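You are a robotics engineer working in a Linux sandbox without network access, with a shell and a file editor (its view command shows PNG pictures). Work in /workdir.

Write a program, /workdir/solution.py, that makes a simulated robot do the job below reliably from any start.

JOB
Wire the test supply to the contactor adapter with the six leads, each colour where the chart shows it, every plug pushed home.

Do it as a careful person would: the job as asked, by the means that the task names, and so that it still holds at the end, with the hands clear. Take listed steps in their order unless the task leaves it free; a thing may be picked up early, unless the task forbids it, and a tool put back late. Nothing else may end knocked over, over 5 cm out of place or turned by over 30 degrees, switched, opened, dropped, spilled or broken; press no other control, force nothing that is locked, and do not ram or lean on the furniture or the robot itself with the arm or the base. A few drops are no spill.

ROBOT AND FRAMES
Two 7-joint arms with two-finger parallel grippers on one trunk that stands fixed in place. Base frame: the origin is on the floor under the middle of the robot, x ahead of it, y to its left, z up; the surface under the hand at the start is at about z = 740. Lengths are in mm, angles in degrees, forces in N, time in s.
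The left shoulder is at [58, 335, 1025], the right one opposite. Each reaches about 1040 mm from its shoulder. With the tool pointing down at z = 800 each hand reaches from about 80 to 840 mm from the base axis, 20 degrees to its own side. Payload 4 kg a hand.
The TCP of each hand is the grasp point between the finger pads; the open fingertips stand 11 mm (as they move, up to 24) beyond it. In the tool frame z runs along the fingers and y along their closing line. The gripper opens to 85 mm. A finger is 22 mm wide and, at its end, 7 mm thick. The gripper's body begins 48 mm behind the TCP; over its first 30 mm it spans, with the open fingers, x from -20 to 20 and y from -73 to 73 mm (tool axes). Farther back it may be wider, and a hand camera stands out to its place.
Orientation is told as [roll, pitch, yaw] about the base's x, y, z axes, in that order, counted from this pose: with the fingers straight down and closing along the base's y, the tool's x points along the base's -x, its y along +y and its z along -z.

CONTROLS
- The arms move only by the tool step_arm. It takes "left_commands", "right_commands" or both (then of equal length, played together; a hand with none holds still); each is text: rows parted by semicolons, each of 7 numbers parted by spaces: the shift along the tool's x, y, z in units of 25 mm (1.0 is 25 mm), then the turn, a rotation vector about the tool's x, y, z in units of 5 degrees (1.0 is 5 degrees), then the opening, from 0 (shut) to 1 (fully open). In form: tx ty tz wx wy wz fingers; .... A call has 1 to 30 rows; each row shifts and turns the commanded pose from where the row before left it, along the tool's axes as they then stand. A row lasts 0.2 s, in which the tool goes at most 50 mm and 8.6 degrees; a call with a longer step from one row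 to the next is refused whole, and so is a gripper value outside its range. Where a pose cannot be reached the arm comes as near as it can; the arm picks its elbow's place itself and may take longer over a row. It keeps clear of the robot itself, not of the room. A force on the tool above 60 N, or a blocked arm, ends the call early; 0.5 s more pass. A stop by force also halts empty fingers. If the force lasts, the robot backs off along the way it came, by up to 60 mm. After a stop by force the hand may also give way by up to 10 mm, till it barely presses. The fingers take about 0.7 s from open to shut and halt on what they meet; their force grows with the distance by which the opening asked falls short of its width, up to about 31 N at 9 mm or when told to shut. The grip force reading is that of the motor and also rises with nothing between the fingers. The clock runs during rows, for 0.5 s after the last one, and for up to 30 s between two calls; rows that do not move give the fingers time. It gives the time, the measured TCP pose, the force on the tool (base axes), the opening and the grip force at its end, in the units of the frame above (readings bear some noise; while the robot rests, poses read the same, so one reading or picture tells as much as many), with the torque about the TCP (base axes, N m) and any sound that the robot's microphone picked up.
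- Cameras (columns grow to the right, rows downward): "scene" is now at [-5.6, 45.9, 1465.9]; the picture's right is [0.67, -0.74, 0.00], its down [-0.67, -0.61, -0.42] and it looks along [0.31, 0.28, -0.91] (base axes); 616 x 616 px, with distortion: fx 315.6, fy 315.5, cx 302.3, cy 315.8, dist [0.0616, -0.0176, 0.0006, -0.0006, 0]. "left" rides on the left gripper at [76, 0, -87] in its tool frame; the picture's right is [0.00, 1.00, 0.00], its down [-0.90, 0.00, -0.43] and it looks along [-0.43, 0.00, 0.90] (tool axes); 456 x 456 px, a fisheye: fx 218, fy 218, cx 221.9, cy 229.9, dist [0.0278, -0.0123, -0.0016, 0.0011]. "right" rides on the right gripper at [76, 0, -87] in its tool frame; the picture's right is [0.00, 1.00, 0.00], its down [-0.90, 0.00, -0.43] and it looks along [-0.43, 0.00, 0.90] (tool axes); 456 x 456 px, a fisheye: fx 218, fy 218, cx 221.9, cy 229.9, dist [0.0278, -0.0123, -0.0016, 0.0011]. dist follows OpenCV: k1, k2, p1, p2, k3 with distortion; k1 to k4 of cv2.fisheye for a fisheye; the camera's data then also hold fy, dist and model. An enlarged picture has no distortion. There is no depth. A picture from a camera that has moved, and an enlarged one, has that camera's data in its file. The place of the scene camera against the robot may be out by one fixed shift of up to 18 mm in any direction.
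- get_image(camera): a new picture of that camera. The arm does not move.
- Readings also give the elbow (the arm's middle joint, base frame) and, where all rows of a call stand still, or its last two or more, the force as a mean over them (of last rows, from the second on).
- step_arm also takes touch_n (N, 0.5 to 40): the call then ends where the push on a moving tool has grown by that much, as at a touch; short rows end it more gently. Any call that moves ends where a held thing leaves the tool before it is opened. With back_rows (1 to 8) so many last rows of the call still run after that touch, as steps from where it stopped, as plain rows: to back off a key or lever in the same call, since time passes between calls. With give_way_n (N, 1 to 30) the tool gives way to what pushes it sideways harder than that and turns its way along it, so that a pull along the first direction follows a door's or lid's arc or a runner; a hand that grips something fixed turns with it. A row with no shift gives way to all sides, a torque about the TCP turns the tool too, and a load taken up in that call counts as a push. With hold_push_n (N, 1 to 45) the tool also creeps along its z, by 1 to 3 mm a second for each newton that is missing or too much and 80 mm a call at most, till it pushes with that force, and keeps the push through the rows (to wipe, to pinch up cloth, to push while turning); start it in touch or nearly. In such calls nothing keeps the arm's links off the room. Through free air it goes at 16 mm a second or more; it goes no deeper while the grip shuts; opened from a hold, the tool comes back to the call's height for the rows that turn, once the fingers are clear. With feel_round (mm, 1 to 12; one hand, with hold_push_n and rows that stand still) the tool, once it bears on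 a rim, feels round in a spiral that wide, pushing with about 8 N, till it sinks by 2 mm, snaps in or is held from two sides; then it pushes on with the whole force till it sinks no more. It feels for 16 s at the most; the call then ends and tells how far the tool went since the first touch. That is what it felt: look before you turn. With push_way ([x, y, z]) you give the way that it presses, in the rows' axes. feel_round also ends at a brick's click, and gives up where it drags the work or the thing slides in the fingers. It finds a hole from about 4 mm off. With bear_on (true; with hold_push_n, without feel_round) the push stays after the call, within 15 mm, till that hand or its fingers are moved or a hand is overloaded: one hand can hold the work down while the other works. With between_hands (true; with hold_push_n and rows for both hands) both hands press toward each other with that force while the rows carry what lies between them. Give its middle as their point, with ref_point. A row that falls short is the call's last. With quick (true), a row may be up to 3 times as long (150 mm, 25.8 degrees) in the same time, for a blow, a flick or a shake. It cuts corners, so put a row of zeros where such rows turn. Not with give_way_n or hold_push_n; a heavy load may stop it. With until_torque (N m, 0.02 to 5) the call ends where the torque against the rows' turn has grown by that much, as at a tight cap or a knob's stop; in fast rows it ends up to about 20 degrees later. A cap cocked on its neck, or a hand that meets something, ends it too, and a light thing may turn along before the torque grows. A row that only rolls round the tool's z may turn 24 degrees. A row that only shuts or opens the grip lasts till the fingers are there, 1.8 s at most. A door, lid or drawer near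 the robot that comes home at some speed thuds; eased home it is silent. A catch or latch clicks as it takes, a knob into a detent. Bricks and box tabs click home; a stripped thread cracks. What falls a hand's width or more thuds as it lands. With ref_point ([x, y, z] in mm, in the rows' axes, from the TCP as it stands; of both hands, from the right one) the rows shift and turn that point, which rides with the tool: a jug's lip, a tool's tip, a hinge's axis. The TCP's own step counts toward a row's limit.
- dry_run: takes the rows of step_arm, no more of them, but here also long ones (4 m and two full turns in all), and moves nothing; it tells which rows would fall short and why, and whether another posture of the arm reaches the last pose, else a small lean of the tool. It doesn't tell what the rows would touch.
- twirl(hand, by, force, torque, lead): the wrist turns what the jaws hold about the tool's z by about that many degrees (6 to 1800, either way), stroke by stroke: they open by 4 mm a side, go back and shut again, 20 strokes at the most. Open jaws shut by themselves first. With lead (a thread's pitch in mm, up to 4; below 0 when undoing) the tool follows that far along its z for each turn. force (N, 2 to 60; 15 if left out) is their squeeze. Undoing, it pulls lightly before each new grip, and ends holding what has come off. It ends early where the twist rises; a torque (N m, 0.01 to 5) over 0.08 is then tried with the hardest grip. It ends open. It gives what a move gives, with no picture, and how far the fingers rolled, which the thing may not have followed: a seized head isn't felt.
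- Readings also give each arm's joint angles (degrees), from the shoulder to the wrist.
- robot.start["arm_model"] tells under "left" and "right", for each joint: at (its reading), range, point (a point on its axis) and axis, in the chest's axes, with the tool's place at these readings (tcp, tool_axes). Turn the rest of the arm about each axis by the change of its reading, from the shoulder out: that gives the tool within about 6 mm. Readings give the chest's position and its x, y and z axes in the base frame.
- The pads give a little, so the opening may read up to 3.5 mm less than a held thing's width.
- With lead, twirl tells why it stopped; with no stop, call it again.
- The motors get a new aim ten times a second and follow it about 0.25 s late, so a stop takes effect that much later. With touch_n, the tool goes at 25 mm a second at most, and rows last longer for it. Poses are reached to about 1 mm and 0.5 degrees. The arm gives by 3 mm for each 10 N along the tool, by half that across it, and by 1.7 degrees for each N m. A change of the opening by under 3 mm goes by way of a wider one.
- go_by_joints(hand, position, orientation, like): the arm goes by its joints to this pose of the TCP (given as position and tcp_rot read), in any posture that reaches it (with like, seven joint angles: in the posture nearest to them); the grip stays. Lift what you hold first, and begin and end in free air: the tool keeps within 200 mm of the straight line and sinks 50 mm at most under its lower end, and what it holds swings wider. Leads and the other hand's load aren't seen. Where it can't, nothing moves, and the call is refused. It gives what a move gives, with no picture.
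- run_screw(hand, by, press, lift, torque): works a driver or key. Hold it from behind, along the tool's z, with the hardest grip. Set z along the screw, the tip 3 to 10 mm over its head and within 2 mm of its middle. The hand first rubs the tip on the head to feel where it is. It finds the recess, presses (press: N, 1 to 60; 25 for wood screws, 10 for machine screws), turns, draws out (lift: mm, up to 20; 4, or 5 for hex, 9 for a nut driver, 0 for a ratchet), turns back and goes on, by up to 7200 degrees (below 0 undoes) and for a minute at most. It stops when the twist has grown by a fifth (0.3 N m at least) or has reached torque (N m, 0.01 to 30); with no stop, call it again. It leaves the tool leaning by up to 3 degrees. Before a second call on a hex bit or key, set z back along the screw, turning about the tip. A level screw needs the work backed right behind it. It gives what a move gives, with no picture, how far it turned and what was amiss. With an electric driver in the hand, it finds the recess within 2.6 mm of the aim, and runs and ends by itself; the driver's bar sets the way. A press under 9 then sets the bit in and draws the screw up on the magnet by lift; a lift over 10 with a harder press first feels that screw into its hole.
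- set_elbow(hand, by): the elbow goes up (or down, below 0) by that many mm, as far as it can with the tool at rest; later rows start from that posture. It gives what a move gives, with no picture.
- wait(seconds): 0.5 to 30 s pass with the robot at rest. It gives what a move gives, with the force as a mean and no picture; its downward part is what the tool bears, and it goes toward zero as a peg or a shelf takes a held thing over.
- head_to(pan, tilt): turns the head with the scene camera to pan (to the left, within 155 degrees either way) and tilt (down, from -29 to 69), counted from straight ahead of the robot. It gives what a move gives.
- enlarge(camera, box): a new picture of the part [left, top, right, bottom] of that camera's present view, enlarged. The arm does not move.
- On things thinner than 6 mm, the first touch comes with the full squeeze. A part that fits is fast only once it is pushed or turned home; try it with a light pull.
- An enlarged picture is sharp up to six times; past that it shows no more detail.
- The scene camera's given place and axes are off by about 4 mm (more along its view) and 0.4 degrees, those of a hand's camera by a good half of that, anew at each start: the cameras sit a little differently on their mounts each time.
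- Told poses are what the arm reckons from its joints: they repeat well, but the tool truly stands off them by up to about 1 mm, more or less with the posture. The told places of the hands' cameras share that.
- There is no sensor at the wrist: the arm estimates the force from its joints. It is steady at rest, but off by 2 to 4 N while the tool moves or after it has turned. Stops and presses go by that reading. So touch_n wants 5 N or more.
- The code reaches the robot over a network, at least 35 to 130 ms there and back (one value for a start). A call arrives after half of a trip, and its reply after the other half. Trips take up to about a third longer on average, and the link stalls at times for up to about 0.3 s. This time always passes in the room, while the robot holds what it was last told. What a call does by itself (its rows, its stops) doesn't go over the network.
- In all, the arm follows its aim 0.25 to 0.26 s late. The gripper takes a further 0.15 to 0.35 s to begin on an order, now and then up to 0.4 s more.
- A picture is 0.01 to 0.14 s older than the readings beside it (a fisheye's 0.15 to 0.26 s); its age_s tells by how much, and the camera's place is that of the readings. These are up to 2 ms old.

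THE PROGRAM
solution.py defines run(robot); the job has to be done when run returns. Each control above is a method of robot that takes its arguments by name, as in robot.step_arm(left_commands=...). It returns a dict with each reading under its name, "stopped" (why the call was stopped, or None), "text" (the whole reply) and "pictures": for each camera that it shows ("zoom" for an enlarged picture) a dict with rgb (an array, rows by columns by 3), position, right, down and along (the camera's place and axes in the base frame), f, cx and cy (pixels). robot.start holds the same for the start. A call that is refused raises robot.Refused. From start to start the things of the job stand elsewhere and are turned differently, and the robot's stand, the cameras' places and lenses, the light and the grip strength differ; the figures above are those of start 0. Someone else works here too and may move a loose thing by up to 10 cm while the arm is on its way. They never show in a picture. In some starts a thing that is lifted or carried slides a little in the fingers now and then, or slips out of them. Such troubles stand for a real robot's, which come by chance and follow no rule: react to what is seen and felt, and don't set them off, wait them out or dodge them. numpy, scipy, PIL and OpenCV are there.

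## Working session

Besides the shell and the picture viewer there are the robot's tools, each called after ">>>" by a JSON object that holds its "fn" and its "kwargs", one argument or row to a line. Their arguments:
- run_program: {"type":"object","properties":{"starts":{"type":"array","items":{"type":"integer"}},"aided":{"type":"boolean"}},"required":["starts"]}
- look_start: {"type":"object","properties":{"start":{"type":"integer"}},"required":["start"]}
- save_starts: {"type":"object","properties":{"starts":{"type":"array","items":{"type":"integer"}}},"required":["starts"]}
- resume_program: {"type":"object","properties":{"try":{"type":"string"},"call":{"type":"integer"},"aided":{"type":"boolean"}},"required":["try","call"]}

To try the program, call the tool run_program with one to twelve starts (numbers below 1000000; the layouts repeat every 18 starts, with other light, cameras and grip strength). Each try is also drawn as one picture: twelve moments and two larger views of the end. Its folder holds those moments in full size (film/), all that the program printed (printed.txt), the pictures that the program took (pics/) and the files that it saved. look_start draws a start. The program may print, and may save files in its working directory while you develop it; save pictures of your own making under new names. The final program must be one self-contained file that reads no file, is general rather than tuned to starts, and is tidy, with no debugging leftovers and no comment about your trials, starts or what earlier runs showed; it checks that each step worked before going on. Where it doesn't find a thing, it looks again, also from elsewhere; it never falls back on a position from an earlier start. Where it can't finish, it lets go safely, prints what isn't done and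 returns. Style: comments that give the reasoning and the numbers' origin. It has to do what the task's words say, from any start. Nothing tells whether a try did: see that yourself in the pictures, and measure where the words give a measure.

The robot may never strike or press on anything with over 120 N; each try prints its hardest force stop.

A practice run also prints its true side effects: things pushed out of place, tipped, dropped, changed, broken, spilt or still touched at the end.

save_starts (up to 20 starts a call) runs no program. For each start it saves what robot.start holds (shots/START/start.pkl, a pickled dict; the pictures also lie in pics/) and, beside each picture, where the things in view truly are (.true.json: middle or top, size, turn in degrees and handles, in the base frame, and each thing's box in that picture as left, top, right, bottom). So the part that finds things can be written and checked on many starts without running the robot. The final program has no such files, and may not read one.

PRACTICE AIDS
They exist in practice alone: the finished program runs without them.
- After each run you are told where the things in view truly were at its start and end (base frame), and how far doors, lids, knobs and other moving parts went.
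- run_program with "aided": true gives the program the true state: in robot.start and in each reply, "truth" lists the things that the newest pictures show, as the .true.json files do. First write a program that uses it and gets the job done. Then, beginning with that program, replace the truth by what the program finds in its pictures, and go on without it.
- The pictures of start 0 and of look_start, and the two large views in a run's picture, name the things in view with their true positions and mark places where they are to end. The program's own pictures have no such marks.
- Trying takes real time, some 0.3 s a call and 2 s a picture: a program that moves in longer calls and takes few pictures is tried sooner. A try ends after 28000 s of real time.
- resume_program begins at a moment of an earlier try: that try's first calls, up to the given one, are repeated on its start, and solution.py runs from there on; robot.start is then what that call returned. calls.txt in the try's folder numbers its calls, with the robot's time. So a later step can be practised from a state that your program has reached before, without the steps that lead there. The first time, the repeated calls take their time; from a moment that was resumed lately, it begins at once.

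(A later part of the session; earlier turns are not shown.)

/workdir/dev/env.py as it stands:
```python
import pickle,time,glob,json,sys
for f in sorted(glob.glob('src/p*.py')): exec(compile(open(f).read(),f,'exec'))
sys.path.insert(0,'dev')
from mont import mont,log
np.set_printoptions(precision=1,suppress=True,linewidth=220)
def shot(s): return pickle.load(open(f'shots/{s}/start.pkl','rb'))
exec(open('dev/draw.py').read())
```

>>> {"fn": "run_program", "kwargs": {
  "starts": [424928,292543,90638,218368,123567,217151,894197,729553,240501,216504],
  "aided": false
}}

```text
start 424928: the program ran to its end; ended at 926 s after 420 calls; force stops 0; side effects: none; picture: runs/047_start424928/film.png
truly, at the start (base frame, mm): red lead middle [703.0, 245.0, 743.0]; red plug middle [779.0, 166.0, 746.0], turned -148.0 degrees; red plug middle [742.0, 143.0, 746.0], turned -148.0 degrees; grey lead middle [564.0, 126.0, 743.0]; grey plug middle [671.0, 103.0, 746.0], turned -114.0 degrees; grey plug middle [654.0, 63.0, 746.0], turned -114.0 degrees; green lead middle [545.0, 51.0, 743.0]; green plug middle [639.0, -6.0, 746.0], turned -133.0 degrees; green plug middle [609.0, -38.0, 746.0], turned -133.0 degrees; brown lead middle [462.0, 2.0, 743.0]; brown plug middle [554.0, -58.0, 746.0], turned -134.0 degrees; brown plug middle [523.0, -89.0, 746.0], turned -134.0 degrees; blue lead middle [400.0, -52.0, 743.0]; blue plug middle [486.0, -120.0, 746.0], turned -139.0 degrees; blue plug middle [453.0, -148.0, 746.0], turned -139.0 degrees; black lead middle [388.0, -142.0, 743.0]
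truly, at the end (base frame, mm): red lead middle [671.0, -166.0, 823.0]; red plug middle [588.0, -200.0, 800.0], turned 152.0 degrees; red plug middle [694.0, -88.0, 800.0], turned -127.0 degrees; grey lead middle [737.0, -193.0, 869.0]; grey plug middle [732.0, -121.0, 800.0], turned -81.0 degrees; grey plug middle [653.0, -206.0, 800.0], turned 177.0 degrees; green lead middle [729.0, -127.0, 866.0]; green plug middle [722.0, -57.0, 800.0], turned -99.0 degrees; green plug middle [647.0, -141.0, 800.0], turned -169.0 degrees; brown lead middle [754.0, -150.0, 881.0]; brown plug middle [787.0, -58.0, 800.0], turned -105.0 degrees; brown plug middle [682.0, -176.0, 800.0], turned 174.0 degrees; blue lead middle [702.0, -123.0, 881.0]; blue plug middle [750.0, -25.0, 800.0], turned -100.0 degrees; blue plug middle [618.0, -171.0, 800.0], turned 179.0 degrees; black lead middle [717.0, -196.0, 863.0]
All twelve plugs snapped home and stand where the chart shows them.

start 292543: the program ran to its end; ended at 902 s after 422 calls; force stops 0; side effects: none; picture: runs/047_start292543/film.png
truly, at the start (base frame, mm): red lead middle [609.0, 176.0, 743.0]; red plug middle [714.0, 147.0, 746.0], turned -117.0 degrees; red plug middle [694.0, 108.0, 746.0], turned -117.0 degrees; grey lead middle [585.0, 97.0, 743.0]; grey plug middle [670.0, 29.0, 746.0], turned -140.0 degrees; grey plug middle [636.0, 1.0, 746.0], turned -140.0 degrees; green lead middle [491.0, 52.0, 743.0]; green plug middle [577.0, -17.0, 746.0], turned -140.0 degrees; green plug middle [543.0, -45.0, 746.0], turned -140.0 degrees; brown lead middle [432.0, -43.0, 743.0]; brown plug middle [528.0, -96.0, 746.0], turned -131.0 degrees; brown plug middle [500.0, -129.0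, 746.0], turned -131.0 degrees; blue lead middle [375.0, -114.0, 743.0]; blue plug middle [475.0, -158.0, 746.0], turned -125.0 degrees; blue plug middle [450.0, -194.0, 746.0], turned -125.0 degrees; black lead middle [336.0, -191.0, 743.0]
truly, at the end (base frame, mm): red lead middle [646.0, -210.0, 851.0]; red plug middle [651.0, -118.0, 800.0], turned -105.0 degrees; red plug middle [552.0, -236.0, 800.0], turned 178.0 degrees; grey lead middle [685.0, -218.0, 824.0]; grey plug middle [617.0, -241.0, 800.0], turned 160.0 degrees; grey plug middle [684.0, -155.0, 800.0], turned -109.0 degrees; green lead middle [693.0, -160.0, 866.0]; green plug middle [682.0, -90.0, 800.0], turned -108.0 degrees; green plug middle [612.0, -176.0, 800.0], turned -167.0 degrees; brown lead middle [718.0, -191.0, 877.0]; brown plug middle [747.0, -99.0, 800.0], turned -112.0 degrees; brown plug middle [647.0, -212.0, 800.0], turned 176.0 degrees; blue lead middle [663.0, -158.0, 884.0]; blue plug middle [713.0, -62.0, 800.0], turned -112.0 degrees; blue plug middle [582.0, -206.0, 800.0], turned 178.0 degrees; black lead middle [690.0, -229.0, 847.0]
All twelve plugs snapped home and stand where the chart shows them.

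start 90638: the program ran to its end; ended at 930 s after 432 calls; force stops 0; side effects: none; picture: runs/047_start90638/film.png
truly, at the start (base frame, mm): red lead middle [764.0, 210.0, 743.0]; red plug middle [851.0, 144.0, 746.0], turned -139.0 degrees; red plug middle [818.0, 115.0, 746.0], turned -139.0 degrees; grey lead middle [649.0, 152.0, 743.0]; grey plug middle [713.0, 64.0, 746.0], turned -155.0 degrees; grey plug middle [673.0, 45.0, 746.0], turned -155.0 degrees; green lead middle [549.0, 72.0, 743.0]; green plug middle [641.0, 13.0, 746.0], turned -135.0 degrees; green plug middle [610.0, -19.0, 746.0], turned -135.0 degrees; brown lead middle [487.0, -6.0, 743.0]; brown plug middle [573.0, -74.0, 746.0], turned -140.0 degrees; brown plug middle [539.0, -102.0, 746.0], turned -140.0 degrees; blue lead middle [433.0, -78.0, 743.0]; blue plug middle [514.0, -152.0, 746.0], turned -144.0 degrees; blue plug middle [478.0, -177.0, 746.0], turned -144.0 degrees; black lead middle [334.0, -119.0, 743.0]
truly, at the end (base frame, mm): red lead middle [673.0, -178.0, 869.0]; red plug middle [695.0, -93.0, 800.0], turned -106.0 degrees; red plug middle [587.0, -200.0, 800.0], turned -170.0 degrees; grey lead middle [732.0, -198.0, 873.0]; grey plug middle [731.0, -128.0, 800.0], turned -85.0 degrees; grey plug middle [653.0, -206.0, 800.0], turned 176.0 degrees; green lead middle [726.0, -131.0, 877.0]; green plug middle [725.0, -63.0, 800.0], turned -106.0 degrees; green plug middle [647.0, -141.0, 800.0], turned -168.0 degrees; brown lead middle [760.0, -163.0, 871.0]; brown plug middle [790.0, -69.0, 800.0], turned -104.0 degrees; brown plug middle [682.0, -176.0, 800.0], turned 175.0 degrees; blue lead middle [691.0, -116.0, 889.0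]; blue plug middle [755.0, -34.0, 800.0], turned -102.0 degrees; blue plug middle [618.0, -171.0, 800.0], turned 179.0 degrees; black lead middle [719.0, -200.0, 866.0]
All twelve plugs snapped home and stand where the chart shows them.

start 218368: the program ran to its end; ended at 922 s after 426 calls; force stops 0; side effects: none; picture: runs/047_start218368/film.png
truly, at the start (base frame, mm): red lead middle [626.0, 280.0, 743.0]; red plug middle [718.0, 220.0, 746.0], turned -135.0 degrees; red plug middle [687.0, 189.0, 746.0], turned -135.0 degrees; grey lead middle [533.0, 207.0, 743.0]; grey plug middle [629.0, 155.0, 746.0], turned -130.0 degrees; grey plug middle [601.0, 121.0, 746.0], turned -130.0 degrees; green lead middle [493.0, 99.0, 743.0]; green plug middle [588.0, 44.0, 746.0], turned -132.0 degrees; green plug middle [558.0, 11.0, 746.0], turned -132.0 degrees; brown lead middle [416.0, 29.0, 743.0]; brown plug middle [519.0, -10.0, 746.0], turned -122.0 degrees; brown plug middle [495.0, -47.0, 746.0], turned -122.0 degrees; blue lead middle [345.0, -38.0, 744.0]; blue plug middle [447.0, -78.0, 746.0], turned -120.0 degrees; blue plug middle [423.0, -113.0, 746.0], turned -125.0 degrees; black lead middle [327.0, -96.0, 744.0]
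truly, at the end (base frame, mm): red lead middle [641.0, -143.0, 864.0]; red plug middle [660.0, -58.0, 801.0], turned -104.0 degrees; red plug middle [546.0, -156.0, 800.0], turned 174.0 degrees; grey lead middle [698.0, -164.0, 860.0]; grey plug middle [695.0, -93.0, 800.0], turned -85.0 degrees; grey plug middle [611.0, -162.0, 800.0], turned 177.0 degrees; green lead middle [688.0, -98.0, 865.0]; green plug middle [690.0, -28.0, 801.0], turned -102.0 degrees; green plug middle [606.0, -97.0, 800.0], turned -168.0 degrees; brown lead middle [722.0, -128.0, 863.0]; brown plug middle [755.0, -33.0, 800.0], turned -110.0 degrees; brown plug middle [641.0, -132.0, 800.0], turned 176.0 degrees; blue lead middle [671.0, -99.0, 870.0]; blue plug middle [719.0, 2.0, 800.0], turned -108.0 degrees; blue plug middle [576.0, -126.0, 800.0], turned 180.0 degrees; black lead middle [677.0, -169.0, 857.0]
All twelve plugs snapped home and stand where the chart shows them.

start 123567: the program ran to its end; ended at 933 s after 420 calls; force stops 0; side effects: none; picture: runs/047_start123567/film.png
truly, at the start (base frame, mm): red lead middle [647.0, 249.0, 743.0]; red plug middle [702.0, 154.0, 746.0], turned -162.0 degrees; red plug middle [660.0, 140.0, 746.0], turned -162.0 degrees; grey lead middle [553.0, 148.0, 743.0]; grey plug middle [641.0, 83.0, 746.0], turned -138.0 degrees; grey plug middle [608.0, 54.0, 746.0], turned -138.0 degrees; green lead middle [455.0, 39.0, 743.0]; green plug middle [558.0, 12.0, 746.0], turned -116.0 degrees; green plug middle [548.0, -20.0, 746.0], turned -115.0 degrees; brown lead middle [485.0, -18.0, 744.0]; brown plug middle [550.0, -106.0, 746.0], turned -154.0 degrees; brown plug middle [510.0, -125.0, 746.0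], turned -154.0 degrees; blue lead middle [400.0, -105.0, 743.0]; blue plug middle [487.0, -171.0, 746.0], turned -139.0 degrees; blue plug middle [454.0, -200.0, 746.0], turned -139.0 degrees; black lead middle [298.0, -197.0, 743.0]
truly, at the end (base frame, mm): red lead middle [645.0, -213.0, 865.0]; red plug middle [658.0, -125.0, 800.0], turned -108.0 degrees; red plug middle [552.0, -236.0, 800.0], turned 176.0 degrees; grey lead middle [703.0, -230.0, 864.0]; grey plug middle [693.0, -159.0, 800.0], turned -85.0 degrees; grey plug middle [617.0, -241.0, 800.0], turned 176.0 degrees; green lead middle [695.0, -166.0, 866.0]; green plug middle [687.0, -95.0, 800.0], turned -104.0 degrees; green plug middle [612.0, -176.0, 800.0], turned -167.0 degrees; brown lead middle [726.0, -197.0, 865.0]; brown plug middle [752.0, -99.0, 800.0], turned -108.0 degrees; brown plug middle [647.0, -212.0, 800.0], turned 176.0 degrees; blue lead middle [651.0, -145.0, 889.0]; blue plug middle [717.0, -65.0, 800.0], turned -106.0 degrees; blue plug middle [582.0, -206.0, 800.0], turned 179.0 degrees; black lead middle [682.0, -235.0, 861.0]
All twelve plugs snapped home and stand where the chart shows them.

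start 217151: the program ran to its end; ended at 925 s after 426 calls; force stops 0; side effects: none; picture: runs/047_start217151/film.png
truly, at the start (base frame, mm): red lead middle [589.0, 137.0, 743.0]; red plug middle [681.0, 78.0, 746.0], turned -134.0 degrees; red plug middle [651.0, 47.0, 746.0], turned -134.0 degrees; grey lead middle [655.0, 78.0, 744.0]; grey plug middle [736.0, 6.0, 746.0], turned -144.0 degrees; grey plug middle [700.0, -19.0, 746.0], turned -144.0 degrees; green lead middle [547.0, -38.0, 743.0]; green plug middle [646.0, -84.0, 746.0], turned -126.0 degrees; green plug middle [620.0, -120.0, 746.0], turned -126.0 degrees; brown lead middle [491.0, -65.0, 743.0]; brown plug middle [581.0, -127.0, 746.0], turned -136.0 degrees; brown plug middle [550.0, -158.0, 746.0], turned -136.0 degrees; blue lead middle [384.0, -132.0, 743.0]; blue plug middle [483.0, -179.0, 746.0], turned -127.0 degrees; blue plug middle [456.0, -214.0, 746.0], turned -127.0 degrees; black lead middle [337.0, -246.0, 743.0]
truly, at the end (base frame, mm): red lead middle [664.0, -232.0, 821.0]; red plug middle [576.0, -265.0, 800.0], turned 158.0 degrees; red plug middle [695.0, -163.0, 800.0], turned -136.0 degrees; grey lead middle [710.0, -255.0, 890.0]; grey plug middle [731.0, -199.0, 800.0], turned -86.0 degrees; grey plug middle [641.0, -272.0, 800.0], turned 173.0 degrees; green lead middle [713.0, -198.0, 882.0]; green plug middle [725.0, -134.0, 800.0], turned -105.0 degrees; green plug middle [636.0, -206.0, 800.0], turned -169.0 degrees; brown lead middle [741.0, -222.0, 886.0]; brown plug middle [790.0, -140.0, 800.0], turned -103.0 degrees; brown plug middle [671.0, -242.0, 800.0], turned 176.0 degrees; blue lead middle [692.0, -193.0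, 885.0]; blue plug middle [754.0, -104.0, 800.0], turned -109.0 degrees; blue plug middle [606.0, -236.0, 800.0], turned 179.0 degrees; black lead middle [701.0, -263.0, 878.0]
All twelve plugs snapped home and stand where the chart shows them.

start 894197: the program ran to its end; ended at 983 s after 436 calls; force stops 0; side effects: none; picture: runs/047_start894197/film.png
truly, at the start (base frame, mm): red lead middle [390.0, 205.0, 743.0]; red plug middle [471.0, 278.0, 746.0], turned -60.0 degrees; red plug middle [493.0, 240.0, 746.0], turned -60.0 degrees; grey lead middle [344.0, 124.0, 745.0]; grey plug middle [442.0, 155.0, 747.0], turned 112.0 degrees; grey plug middle [452.0, 119.0, 746.0], turned 84.0 degrees; green lead middle [407.0, 50.0, 743.0]; green plug middle [516.0, 56.0, 746.0], turned -97.0 degrees; green plug middle [510.0, 13.0, 746.0], turned -99.0 degrees; brown lead middle [388.0, -65.0, 743.0]; brown plug middle [492.0, -28.0, 746.0], turned -82.0 degrees; brown plug middle [498.0, -72.0, 746.0], turned -82.0 degrees; blue lead middle [388.0, -175.0, 744.0]; blue plug middle [486.0, -125.0, 746.0], turned -75.0 degrees; blue plug middle [497.0, -168.0, 746.0], turned -74.0 degrees; black lead middle [415.0, -228.0, 744.0]
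truly, at the end (base frame, mm): red lead middle [652.0, -44.0, 865.0]; red plug middle [593.0, 22.0, 800.0], turned -40.0 degrees; red plug middle [607.0, -126.0, 800.0], turned -133.0 degrees; grey lead middle [695.0, -20.0, 836.0]; grey plug middle [642.0, 22.0, 800.0], turned 80.0 degrees; grey plug middle [657.0, -84.0, 800.0], turned -42.0 degrees; green lead middle [655.0, 25.0, 862.0]; green plug middle [593.0, 64.0, 800.0], turned -52.0 degrees; green plug middle [607.0, -42.0, 800.0], turned -128.0 degrees; brown lead middle [700.0, 27.0, 866.0]; brown plug middle [643.0, 106.0, 800.0], turned -53.0 degrees; brown plug middle [657.0, -42.0, 800.0], turned -140.0 degrees; blue lead middle [579.0, 24.0, 809.0]; blue plug middle [607.0, -83.0, 801.0], turned -96.0 degrees; blue plug middle [593.0, 107.0, 800.0], turned -54.0 degrees; black lead middle [698.0, -31.0, 847.0]
All twelve plugs snapped home and stand where the chart shows them.

start 729553: the program ran to its end; ended at 1055 s after 474 calls; force stops 0; side effects: none; picture: runs/047_start729553/film.png
truly, at the start (base frame, mm): red lead middle [453.0, 309.0, 743.0]; red plug middle [562.0, 308.0, 746.0], turned -102.0 degrees; red plug middle [553.0, 265.0, 746.0], turned -102.0 degrees; grey lead middle [362.0, 140.0, 743.0]; grey plug middle [470.0, 161.0, 746.0], turned -91.0 degrees; grey plug middle [469.0, 117.0, 746.0], turned -91.0 degrees; green lead middle [408.0, 0.0, 744.0]; green plug middle [509.0, 43.0, 746.0], turned -77.0 degrees; green plug middle [517.0, 0.0, 746.0], turned -77.0 degrees; brown lead middle [400.0, -44.0, 744.0]; brown plug middle [505.0, -46.0, 746.0], turned -105.0 degrees; brown plug middle [506.0, -80.0, 746.0], turned -100.0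 degrees; blue lead middle [418.0, -133.0, 755.0]; blue plug middle [528.0, -132.0, 746.0], turned 77.0 degrees; blue plug middle [513.0, -171.0, 746.0], turned 5.0 degrees; black lead middle [422.0, -224.0, 743.0]
truly, at the end (base frame, mm): red lead middle [660.0, -46.0, 860.0]; red plug middle [607.0, 26.0, 800.0], turned -50.0 degrees; red plug middle [607.0, -126.0, 800.0], turned -119.0 degrees; grey lead middle [712.0, -21.0, 863.0]; grey plug middle [657.0, 26.0, 800.0], turned -41.0 degrees; grey plug middle [657.0, -84.0, 800.0], turned -139.0 degrees; green lead middle [664.0, 23.0, 859.0]; green plug middle [607.0, 68.0, 800.0], turned -53.0 degrees; green plug middle [607.0, -42.0, 800.0], turned -125.0 degrees; brown lead middle [710.0, 26.0, 861.0]; brown plug middle [657.0, 110.0, 800.0], turned -97.0 degrees; brown plug middle [657.0, -42.0, 800.0], turned -95.0 degrees; blue lead middle [581.0, 8.0, 824.0]; blue plug middle [607.0, -84.0, 800.0], turned -41.0 degrees; blue plug middle [607.0, 110.0, 800.0], turned -134.0 degrees; black lead middle [702.0, -36.0, 860.0]
Setback: the grey plug is not where it was seen.
Setback: the grey plug is not where it was seen.
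Setback: the fingers met something beside the green plug.
All twelve plugs snapped home and stand where the chart shows them.

start 240501: the program ran to its end; ended at 1001 s after 432 calls; force stops 0; side effects: none; picture: runs/047_start240501/film.png
truly, at the start (base frame, mm): red lead middle [229.0, 531.0, 743.0]; red plug middle [342.0, 544.0, 746.0], turned -96.0 degrees; red plug middle [329.0, 503.0, 746.0], turned -90.0 degrees; grey lead middle [227.0, 476.0, 743.0]; grey plug middle [335.0, 456.0, 746.0], turned -110.0 degrees; grey plug middle [319.0, 416.0, 746.0], turned -116.0 degrees; green lead middle [309.0, 361.0, 743.0]; green plug middle [417.0, 377.0, 746.0], turned -93.0 degrees; green plug middle [415.0, 333.0, 746.0], turned -93.0 degrees; brown lead middle [288.0, 282.0, 743.0]; brown plug middle [398.0, 285.0, 746.0], turned -100.0 degrees; brown plug middle [390.0, 242.0, 746.0], turned -100.0 degrees; blue lead middle [318.0, 136.0, 743.0]; blue plug middle [418.0, 179.0, 746.0], turned -77.0 degrees; blue plug middle [428.0, 136.0, 746.0], turned -78.0 degrees; black lead middle [318.0, 73.0, 743.0]
truly, at the end (base frame, mm): red lead middle [552.0, 252.0, 839.0]; red plug middle [491.0, 329.0, 800.0], turned 82.0 degrees; red plug middle [507.0, 174.0, 800.0], turned -70.0 degrees; grey lead middle [513.0, 273.0, 808.0]; grey plug middle [541.0, 327.0, 800.0], turned 72.0 degrees; grey plug middle [557.0, 216.0, 800.0], turned 168.0 degrees; green lead middle [515.0, 334.0, 895.0]; green plug middle [493.0, 371.0, 800.0], turned -8.0 degrees; green plug middle [507.0, 258.0, 800.0], turned -172.0 degrees; brown lead middle [562.0, 342.0, 893.0]; brown plug middle [545.0, 411.0, 800.0], turned 7.0 degrees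; brown plug middle [557.0, 258.0, 800.0], turned 169.0 degrees; blue lead middle [472.0, 310.0, 875.0]; blue plug middle [495.0, 413.0, 800.0], turned -32.0 degrees; blue plug middle [507.0, 216.0, 800.0], turned 176.0 degrees; black lead middle [537.0, 273.0, 809.0]
All twelve plugs snapped home and stand where the chart shows them.

start 216504: the program ran to its end; ended at 992 s after 419 calls; force stops 0; side effects: none; picture: runs/047_start216504/film.png
truly, at the start (base frame, mm): red lead middle [300.0, 622.0, 743.0]; red plug middle [409.0, 614.0, 746.0], turned -106.0 degrees; red plug middle [397.0, 572.0, 746.0], turned -106.0 degrees; grey lead middle [313.0, 442.0, 744.0]; grey plug middle [394.0, 522.0, 746.0], turned -56.0 degrees; grey plug middle [411.0, 480.0, 746.0], turned -55.0 degrees; green lead middle [298.0, 381.0, 744.0]; green plug middle [398.0, 426.0, 746.0], turned -77.0 degrees; green plug middle [408.0, 383.0, 746.0], turned -79.0 degrees; brown lead middle [277.0, 279.0, 743.0]; brown plug middle [382.0, 310.0, 746.0], turned -85.0 degrees; brown plug middle [386.0, 266.0, 746.0], turned -85.0 degrees; blue lead middle [302.0, 172.0, 743.0]; blue plug middle [405.0, 212.0, 746.0], turned -81.0 degrees; blue plug middle [412.0, 168.0, 746.0], turned -81.0 degrees; black lead middle [253.0, 98.0, 743.0]
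truly, at the end (base frame, mm): red lead middle [559.0, 308.0, 858.0]; red plug middle [504.0, 381.0, 800.0], turned -14.0 degrees; red plug middle [507.0, 224.0, 800.0], turned -177.0 degrees; grey lead middle [613.0, 328.0, 862.0]; grey plug middle [554.0, 384.0, 800.0], turned 11.0 degrees; grey plug middle [557.0, 266.0, 800.0], turned 180.0 degrees; green lead middle [559.0, 363.0, 863.0]; green plug middle [507.0, 308.0, 800.0], turned -174.0 degrees; green plug middle [501.0, 423.0, 800.0], turned -35.0 degrees; brown lead middle [591.0, 397.0, 878.0]; brown plug middle [548.0, 468.0, 800.0], turned 1.0 degrees; brown plug middle [557.0, 308.0, 800.0], turned -163.0 degrees; blue lead middle [499.0, 362.0, 887.0]; blue plug middle [499.0, 465.0, 800.0], turned -14.0 degrees; blue plug middle [507.0, 266.0, 801.0], turned 179.0 degrees; black lead middle [574.0, 329.0, 818.0]
All twelve plugs snapped home and stand where the chart shows them.
```

```bash
cd /workdir && cat dev/ends2.py && cat dev/ends3.py && python3 dev/ends2.py 047 && cp tmp/a.png tmp/ends47.png && python3 dev/ends3.py 047; ls -lt tmp | head -5; md5sum solution.py
```

```text
exec(open('dev/env.py').read())
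ims=[];lab=[]
for d in sorted(glob.glob(f'runs/{sys.argv[1]}_start*')):
    f=sorted(glob.glob(d+'/pics/*zoom*.png'),key=lambda p:int(p.split('/')[-1].split('_')[0]))[-1]
    ims.append(cv2.imread(f)); lab.append(d.split('start')[1])
mont(ims,4,490,labels=lab)
exec(open('dev/env.py').read())
ims=[];lab=[]
for d in sorted(glob.glob(f'runs/{sys.argv[1]}_start*')):
    V=[]
    for f in sorted(glob.glob(d+'/pics/*zoom.json'),key=lambda p:int(p.split('/')[-1].split('_')[0])):
        j=json.load(open(f))
        if j['position'][2]>1400 and j['position'][0]<100: V.append((f,j))
    def view(k): f,j=V[k]; return View(dict(j,rgb=cv2.imread(f[:-4]+'png')[...,::-1]))
    v0,v=view(0),view(-1); ray=v0.axes@np.r_[(np.array(v0.rgb.shape[1::-1])/2-v0.centre)/v0.focal,1]
    P=find_panels(v0,v0.onto(v0.place+100*ray,SOCKET_Z))
    W=[['brown','black','grey','blue','green','red'],['brown','grey','black','green','blue','red']]; out=[]
    for p,w in zip(P,W):
        r=np.array([plug_rise(v,c,s) for c,s in zip(w,p.sockets)]); out.append(r[w.index('black')]-np.median(r[np.isfinite(r)]))
        uv=v.pixels(p.sockets[1]+15*UP); h=62*v.scale_at(p.middle); ims.append(cv2.getRectSubPix(np.uint8(v.rgb)[...,::-1].copy(),(int(2*h),int(2*h)),tuple(uv))); lab.append(d.split('start')[1])
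    print(d,np.array(out))
mont([cv2.resize(i,(320,320),interpolation=cv2.INTER_CUBIC) for i in ims],6,320,labels=lab)
runs/047_start123567 [-0.6  0. ]
runs/047_start216504 [-0.6  1.7]
runs/047_start217151 [0.5 0.5]
runs/047_start218368 [1.1 0.2]
runs/047_start240501 [0.4 0.1]
runs/047_start292543 [ 0.5 -0.2]
runs/047_start424928 [0.4 0.1]
runs/047_start729553 [ inf -0.5]
runs/047_start894197 [-13.9   0.6]
runs/047_start90638 [0.8 2.2]
total 16716
-rw-r--r-- 1 agent agent 3192735 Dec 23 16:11 a.png
-rw-r--r-- 1 agent agent 3810819 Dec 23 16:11 ends47.png
-rw-r--r-- 1 agent agent 1034447 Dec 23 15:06 b.png
-rw-r--r-- 1 agent agent     634 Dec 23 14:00 s1.txt
86e5c29daeafc52bca67de9d04c71653  solution.py
```

View /workdir/tmp/ends47.png

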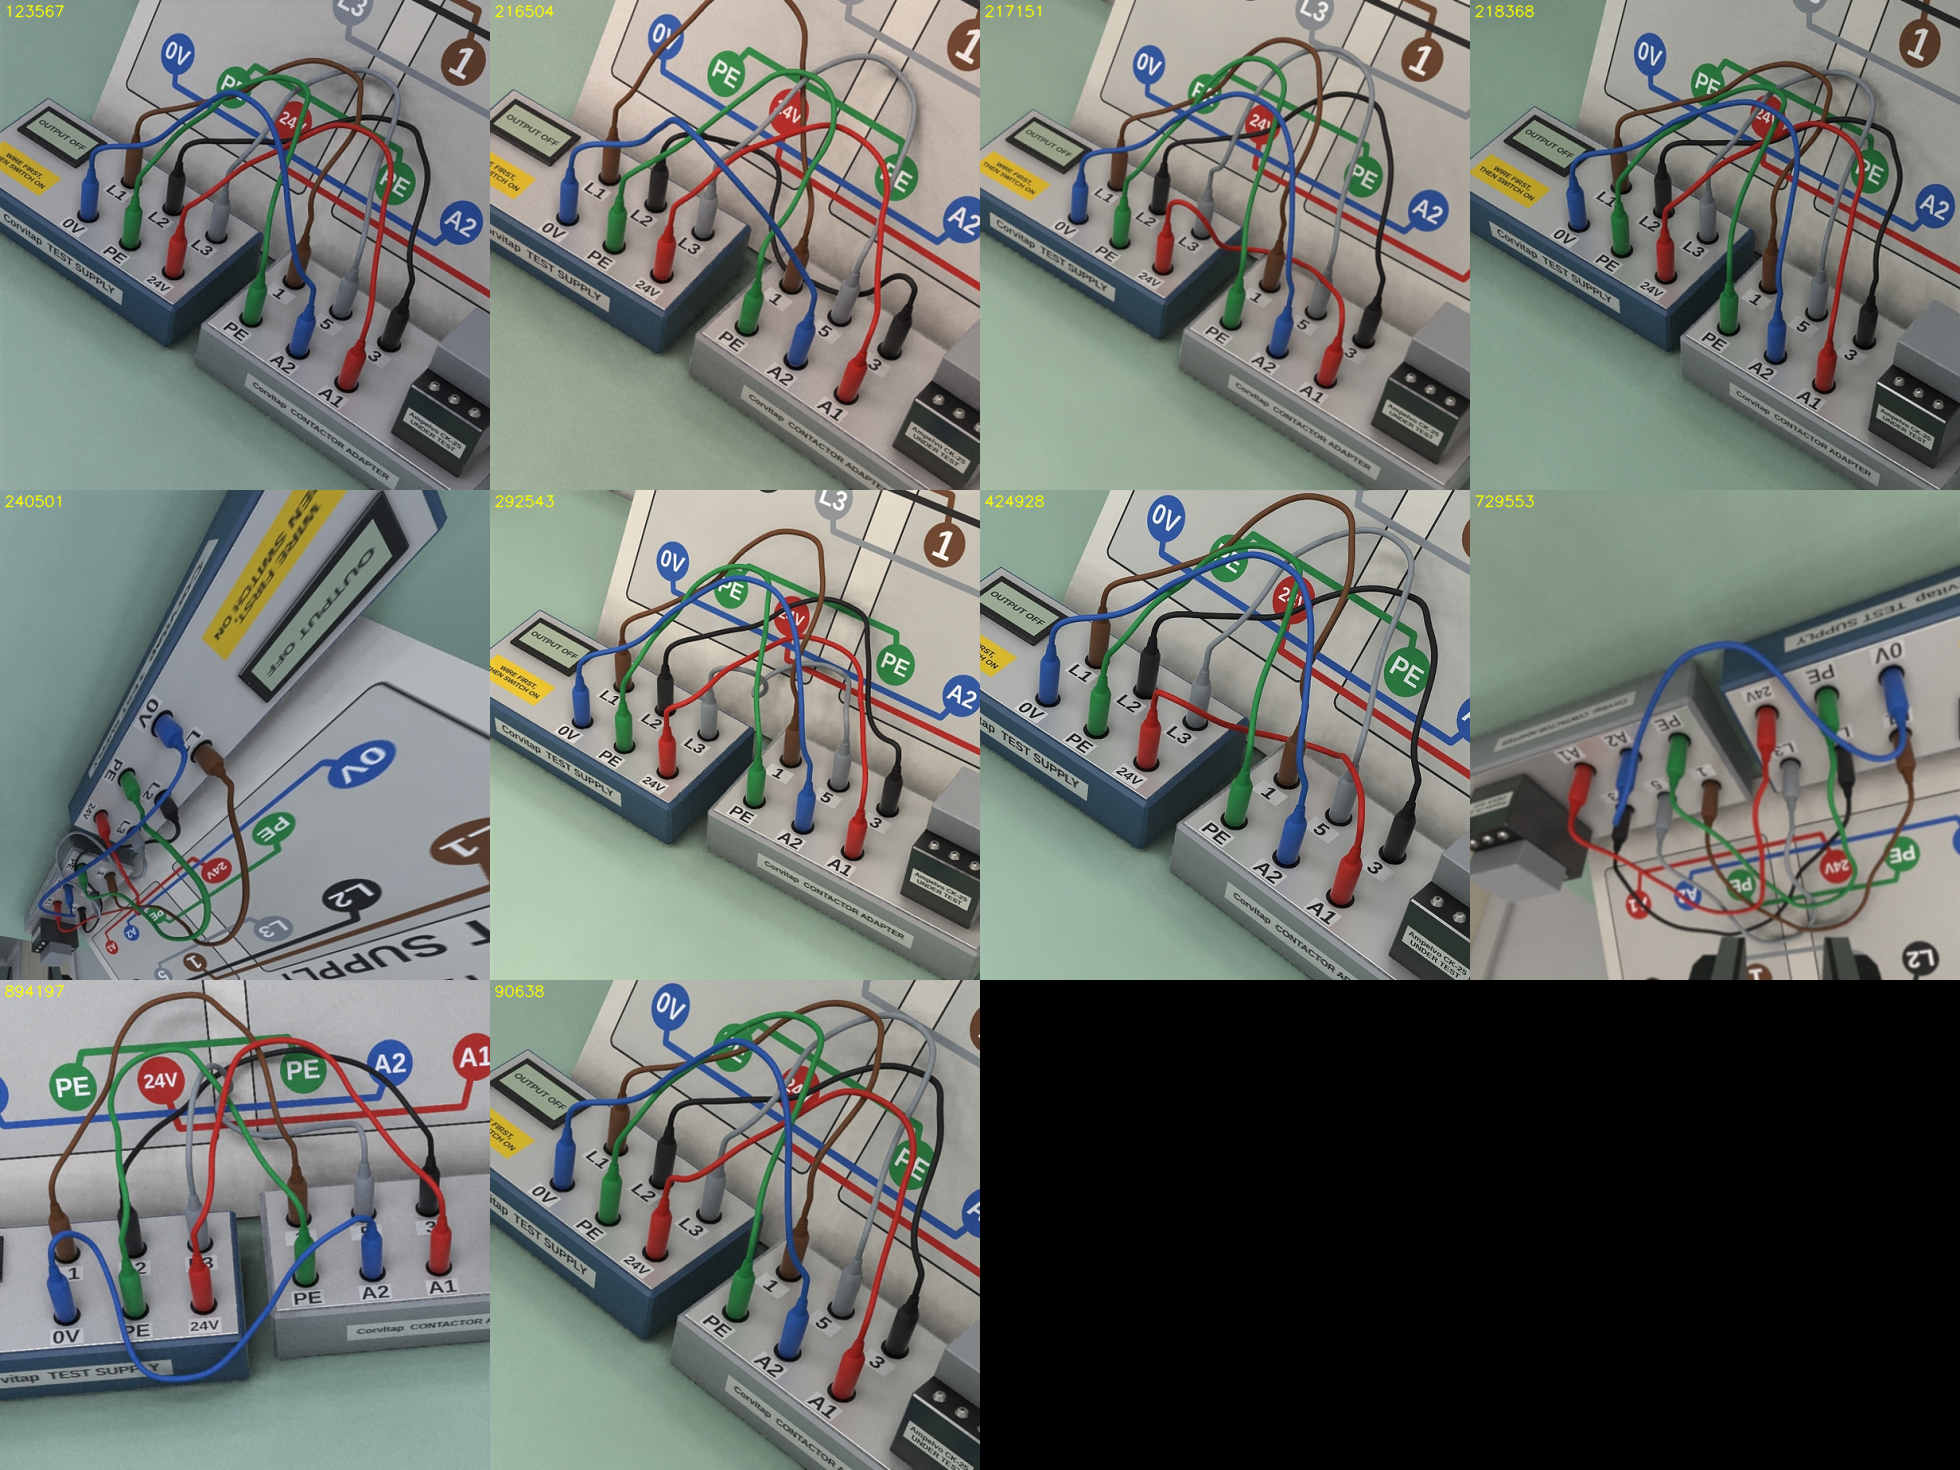

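View /workdir/tmp/a.png

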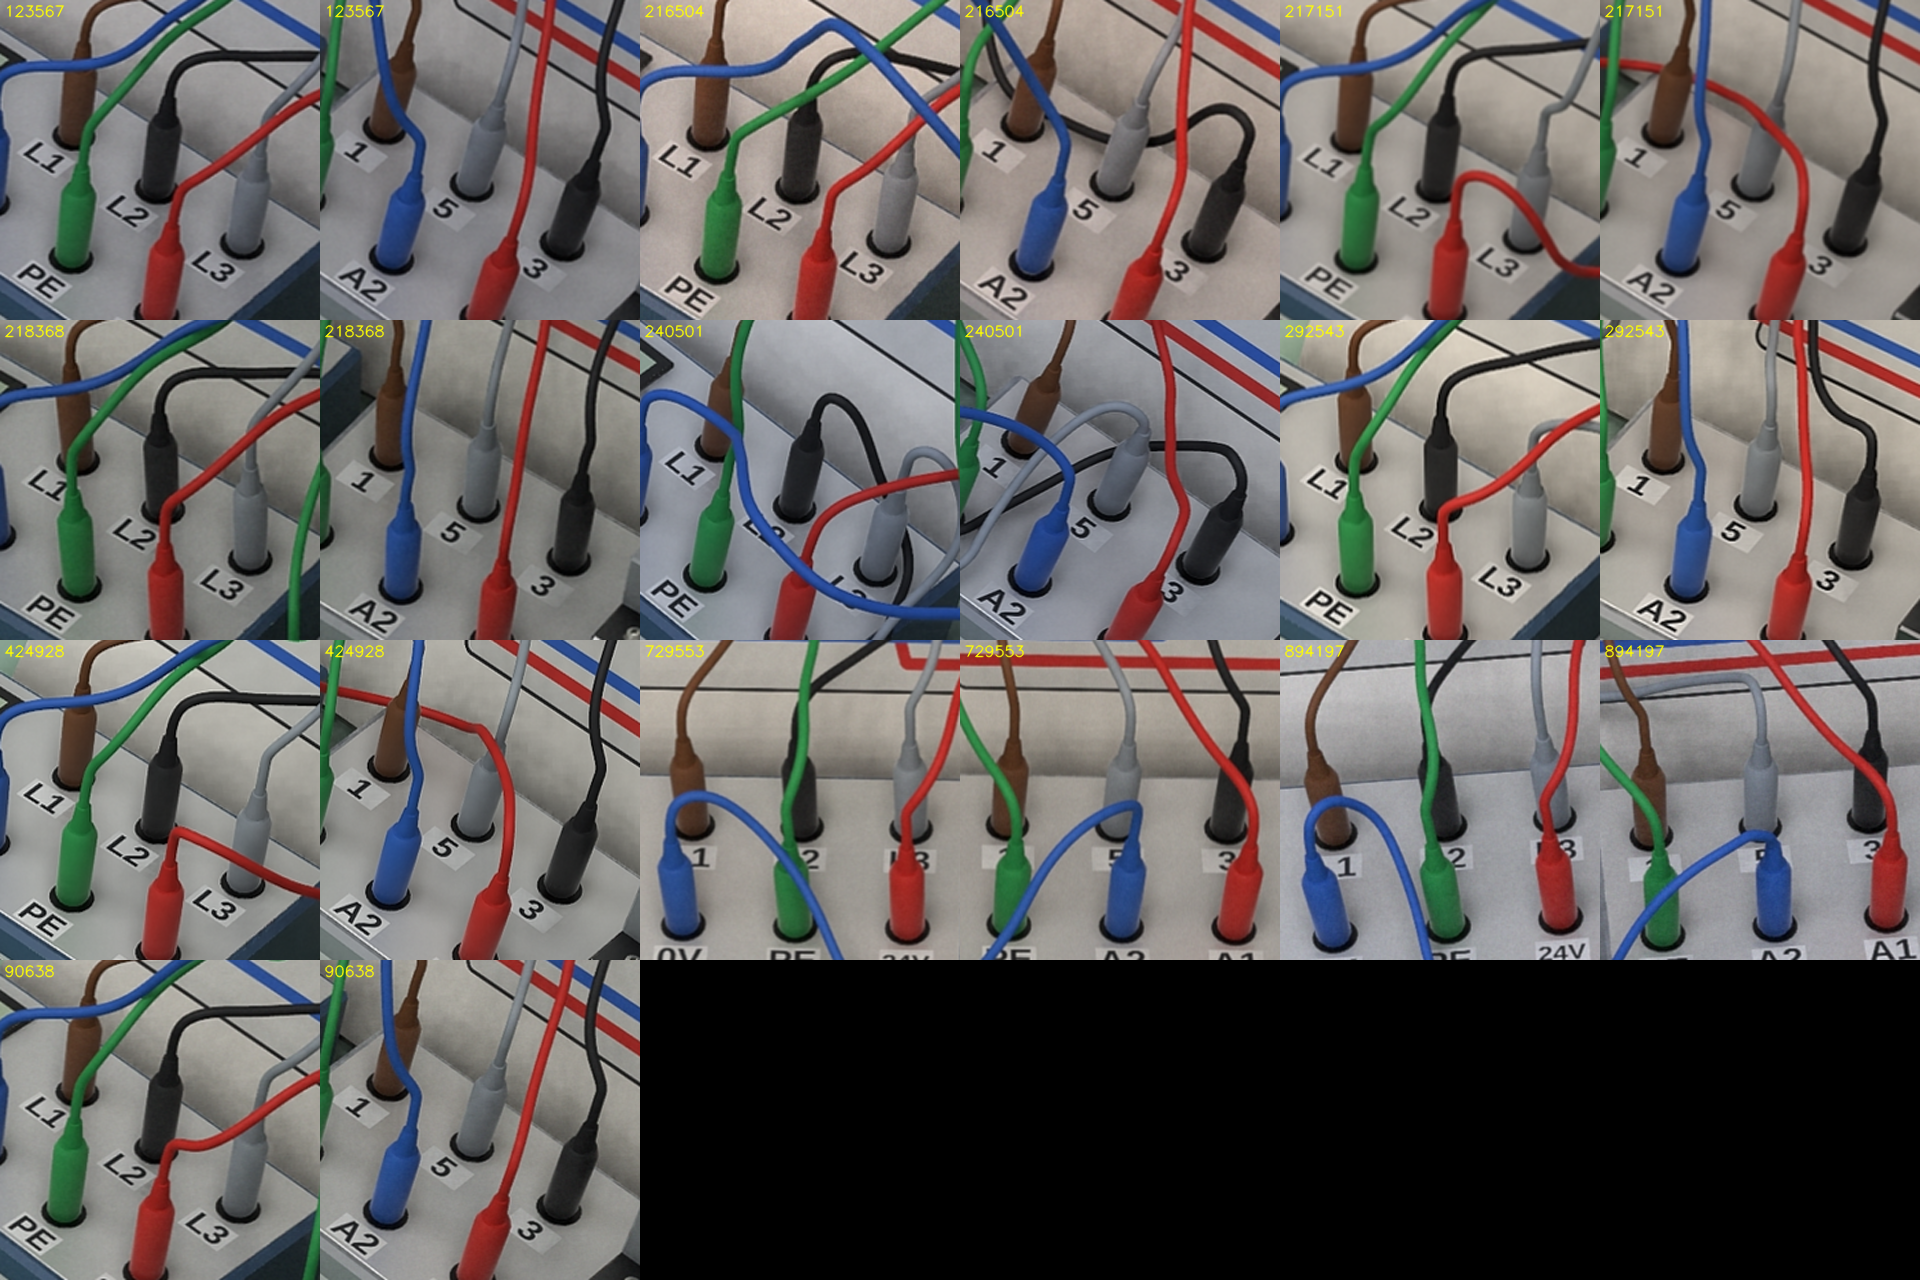

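```bash
cd /workdir && cat dev/pics.py; grep -n "not where it was seen" -B28 solution.py | head -120; ls runs/047_start729553/pics/*.png | wc -l; head -5 runs/047_start729553/calls.txt | cut -c1-200; grep -il "thud" runs/047_*/calls.txt runs/044_*/calls.txt
```

```text
import sys,glob,json,cv2,numpy as np,os
sys.path.insert(0,'dev')
from mont import mont
def pic(f):
    p=json.load(open(f[:-4]+'.json')); p['rgb']=cv2.imread(f)[...,::-1].copy(); p['name']=os.path.basename(f)[:-4]; return p
def files(run,kind='zoom'): return sorted(glob.glob(f'runs/{run}/pics/*_{kind}.png'),key=lambda f:int(os.path.basename(f).split('_')[0]))
def cam(f):
    p=json.load(open(f[:-4]+'.json')); return 'S' if p['position'][2]>1400 and abs(p['position'][0])<100 else 'H%d'%p['position'][2]
if __name__=='__main__':
    run=sys.argv[1]
    if len(sys.argv)==2:
        print(' '.join(os.path.basename(f).split('_')[0]+cam(f) for f in files(run)))
    else:
        F=[f for n in eval(sys.argv[2]) for f in glob.glob(f'runs/{run}/pics/{n:03d}_*.png')]
        mont([cv2.imread(f) for f in F],int(sys.argv[3]),int(sys.argv[4]),labels=[os.path.basename(f) for f in F])
1600-        """The hand and plug for the easiest pick, with its pose."""
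1601-        options = []
1602-        for hand, plug in itertools.product(hands, plugs):
1603-            arm = self.body.arms[hand]
1604-            own_side = SIDE[hand] * (plug.middle - self.station) @ self.bench.axes[1]
1605-            for grip, gap in lying_grips(plug, self.bench, self.filled):
1606-                strain = max(arm.easiest(p)[0] for p in (grip, shifted(grip, 130 * UP)))
1607-                options.append((strain + 12 * plug.clutter.mean() + (max(0, 16 - gap) / 4) ** 2
1608-                                + abs(grip[4]) / 24 - own_side / 150, gap, hand, plug, grip))
1609-        _, gap, *choice = min(options, key=lambda option: option[0])
1610-        if gap < -4:
1611-            raise Trouble("there is no room for the hand beside the plugs")
1612-        return choice
1613-
1614-    def pick_up(self, colour):
1615-        """Take a lead off the table by one plug and let the other hang at the station."""
1616-        body = self.body
1617-        self.lying[colour] = self.find_lead(colour)
1618-        hand, plug, grip = self.choose_plug(self.lying[colour], HANDS)
1619-        body.opening[hand] = AJAR
1620-        # The lead may be moved meanwhile, so the hand looks twice on its way down.
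1621-        for height, reach in ((130, 140), (45, 75)):
1622-            self.travel(hand, shifted(grip, height * UP), [grip])
1623-            plugs = find_lying_plugs(body.zoom(hand, plug.middle, reach), colour, plug.middle, reach,
1624-                                     TABLE_Z if plug.middle[2] < SOCKET_Z else SOCKET_Z)
1625-            if height == 45:
1626-                plugs = [p for p in plugs if p.covers(plug.middle) and p.axis @ plug.axis > 0.9]
1627-            if not plugs:
1628:                raise Trouble(f"the {colour} plug is not where it was seen")
124
1 4.4 s step_arm
2 8.0 s step_arm
3 12.4 s step_arm
4 16.5 s step_arm
5 16.6 s enlarge
```

```bash
cd /workdir && ls runs/047_start729553/pics/*.png | sed 's/.*\///' | sort -n | tr '\n' ' '; echo; sed -n 95,215p runs/047_start729553/calls.txt | cut -c1-95
```

```text
000_left.png 000_right.png 000_scene.png 007_zoom.png 008_zoom.png 012_zoom.png 013_zoom.png 014_zoom.png 017_zoom.png 019_zoom.png 039_zoom.png 041_zoom.png 043_zoom.png 052_zoom.png 054_zoom.png 056_zoom.png 059_zoom.png 061_zoom.png 067_zoom.png 069_zoom.png 071_zoom.png 085_zoom.png 087_zoom.png 089_zoom.png 104_zoom.png 105_zoom.png 106_zoom.png 107_zoom.png 110_zoom.png 112_zoom.png 115_zoom.png 116_zoom.png 119_zoom.png 122_zoom.png 125_zoom.png 126_zoom.png 129_zoom.png 131_zoom.png 150_zoom.png 152_zoom.png 154_zoom.png 160_zoom.png 162_zoom.png 164_zoom.png 166_zoom.png 168_zoom.png 170_zoom.png 176_zoom.png 178_zoom.png 193_zoom.png 195_zoom.png 207_zoom.png 208_zoom.png 210_zoom.png 212_zoom.png 229_zoom.png 231_zoom.png 233_zoom.png 239_zoom.png 241_zoom.png 243_zoom.png 245_zoom.png 247_zoom.png 249_zoom.png 255_zoom.png 257_zoom.png 270_zoom.png 272_zoom.png 285_zoom.png 286_zoom.png 288_zoom.png 290_zoom.png 297_zoom.png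 298_zoom.png 300_zoom.png 303_zoom.png 319_zoom.png 321_zoom.png 323_zoom.png 329_zoom.png 331_zoom.png 333_zoom.png 338_zoom.png 340_zoom.png 354_zoom.png 356_zoom.png 368_zoom.png 369_zoom.png 371_zoom.png 373_zoom.png 389_zoom.png 391_zoom.png 393_zoom.png 398_zoom.png 400_zoom.png 403_zoom.png 405_zoom.png 407_zoom.png 412_zoom.png 414_zoom.png 428_zoom.png 430_zoom.png 442_zoom.png 443_zoom.png 444_zoom.png 445_zoom.png 447_zoom.png 449_zoom.png 465_zoom.png 467_zoom.png 469_zoom.png 475_zoom.png 477_zoom.png 479_zoom.png 481_zoom.png 483_zoom.png 485_zoom.png 490_zoom.png 492_zoom.png 506_zoom.png 508_zoom.png 520_zoom.png 521_zoom.png 524_zoom.png 
95 207.7 s enlarge
96 215.0 s step_arm
97 215.0 s enlarge
98 219.0 s step_arm
99 225.8 s go_by_joints
100 225.8 s enlarge
101 226.6 s enlarge
102 230.8 s step_arm
103 230.9 s enlarge
104 233.0 s step_arm
105 233.0 s enlarge
106 234.6 s step_arm
107 235.9 s step_arm
108 237.0 s step_arm
109 238.6 s step_arm
110 251.2 s step_arm
111 253.7 s step_arm
112 258.0 s step_arm
113 262.0 s step_arm
114 266.1 s step_arm
115 269.9 s step_arm
116 271.2 s step_arm
117 275.6 s step_arm
118 279.9 s step_arm
119 281.1 s step_arm
120 281.1 s enlarge
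121 282.8 s step_arm
122 282.9 s enlarge
123 284.8 s step_arm
124 284.8 s enlarge
125 289.1 s step_arm
126 294.4 s step_arm
127 302.0 s step_arm
128 303.4 s step_arm
129 303.4 s enlarge
130 305.0 s step_arm
131 305.1 s enlarge
132 306.6 s step_arm
133 306.6 s enlarge
134 308.1 s step_arm
135 308.2 s enlarge
136 309.6 s step_arm
137 309.7 s enlarge
138 311.2 s step_arm
139 311.2 s enlarge
140 315.0 s step_arm
141 320.4 s step_arm
142 327.3 s step_arm
143 329.2 s step_arm
144 329.3 s enlarge
145 330.7 s step_arm
146 330.7 s enlarge
147 331.8 s step_arm
148 332.9 s step_arm
149 333.7 s step_arm
150 335.2 s step_arm
151 336.0 s step_arm
152 337.1 s step_arm
153 339.0 s step_arm
154 344.4 s step_arm
155 349.4 s step_arm
156 353.5 s step_arm
157 357.2 s step_arm
158 359.0 s step_arm
159 359.0 s enlarge
160 360.4 s step_arm
161 360.5 s enlarge
162 361.5 s step_arm
163 362.5 s step_arm
164 363.2 s step_arm
165 364.8 s step_arm
166 365.5 s step_arm
167 367.0 s step_arm
168 368.9 s step_arm
169 374.2 s step_arm
170 379.2 s step_arm
171 386.0 s go_by_joints
172 386.1 s enlarge
173 386.8 s enlarge
174 391.2 s step_arm
175 391.2 s enlarge
176 393.0 s step_arm
177 393.0 s enlarge
178 394.6 s step_arm
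179 396.0 s step_arm
180 397.3 s step_arm
181 398.9 s step_arm
182 410.2 s step_arm
183 412.8 s step_arm
184 417.3 s step_arm
185 421.4 s step_arm
186 425.6 s step_arm
187 429.3 s step_arm
188 430.5 s step_arm
189 434.9 s step_arm
190 439.3 s step_arm
191 440.4 s step_arm
192 440.5 s enlarge
193 442.1 s step_arm
194 442.2 s enlarge
195 444.1 s step_arm
196 444.1 s enlarge
197 448.7 s step_arm
198 454.0 s step_arm
199 461.6 s step_arm
200 463.0 s step_arm
201 463.0 s enlarge
202 464.7 s step_arm
203 464.8 s enlarge
204 466.3 s step_arm
205 466.3 s enlarge
206 467.8 s step_arm
207 467.9 s enlarge
208 469.3 s step_arm
209 469.4 s enlarge
210 470.9 s step_arm
211 470.9 s enlarge
212 474.8 s step_arm
213 480.1 s step_arm
214 487.4 s step_arm
215 488.9 s step_arm
```

```bash
cd /workdir && python3 dev/pics.py 047_start729553 "[104,107,110,112,115,119,122,125,129,131,285,288,290,297,300,303]" 4 480
```

```text
(no output)
```

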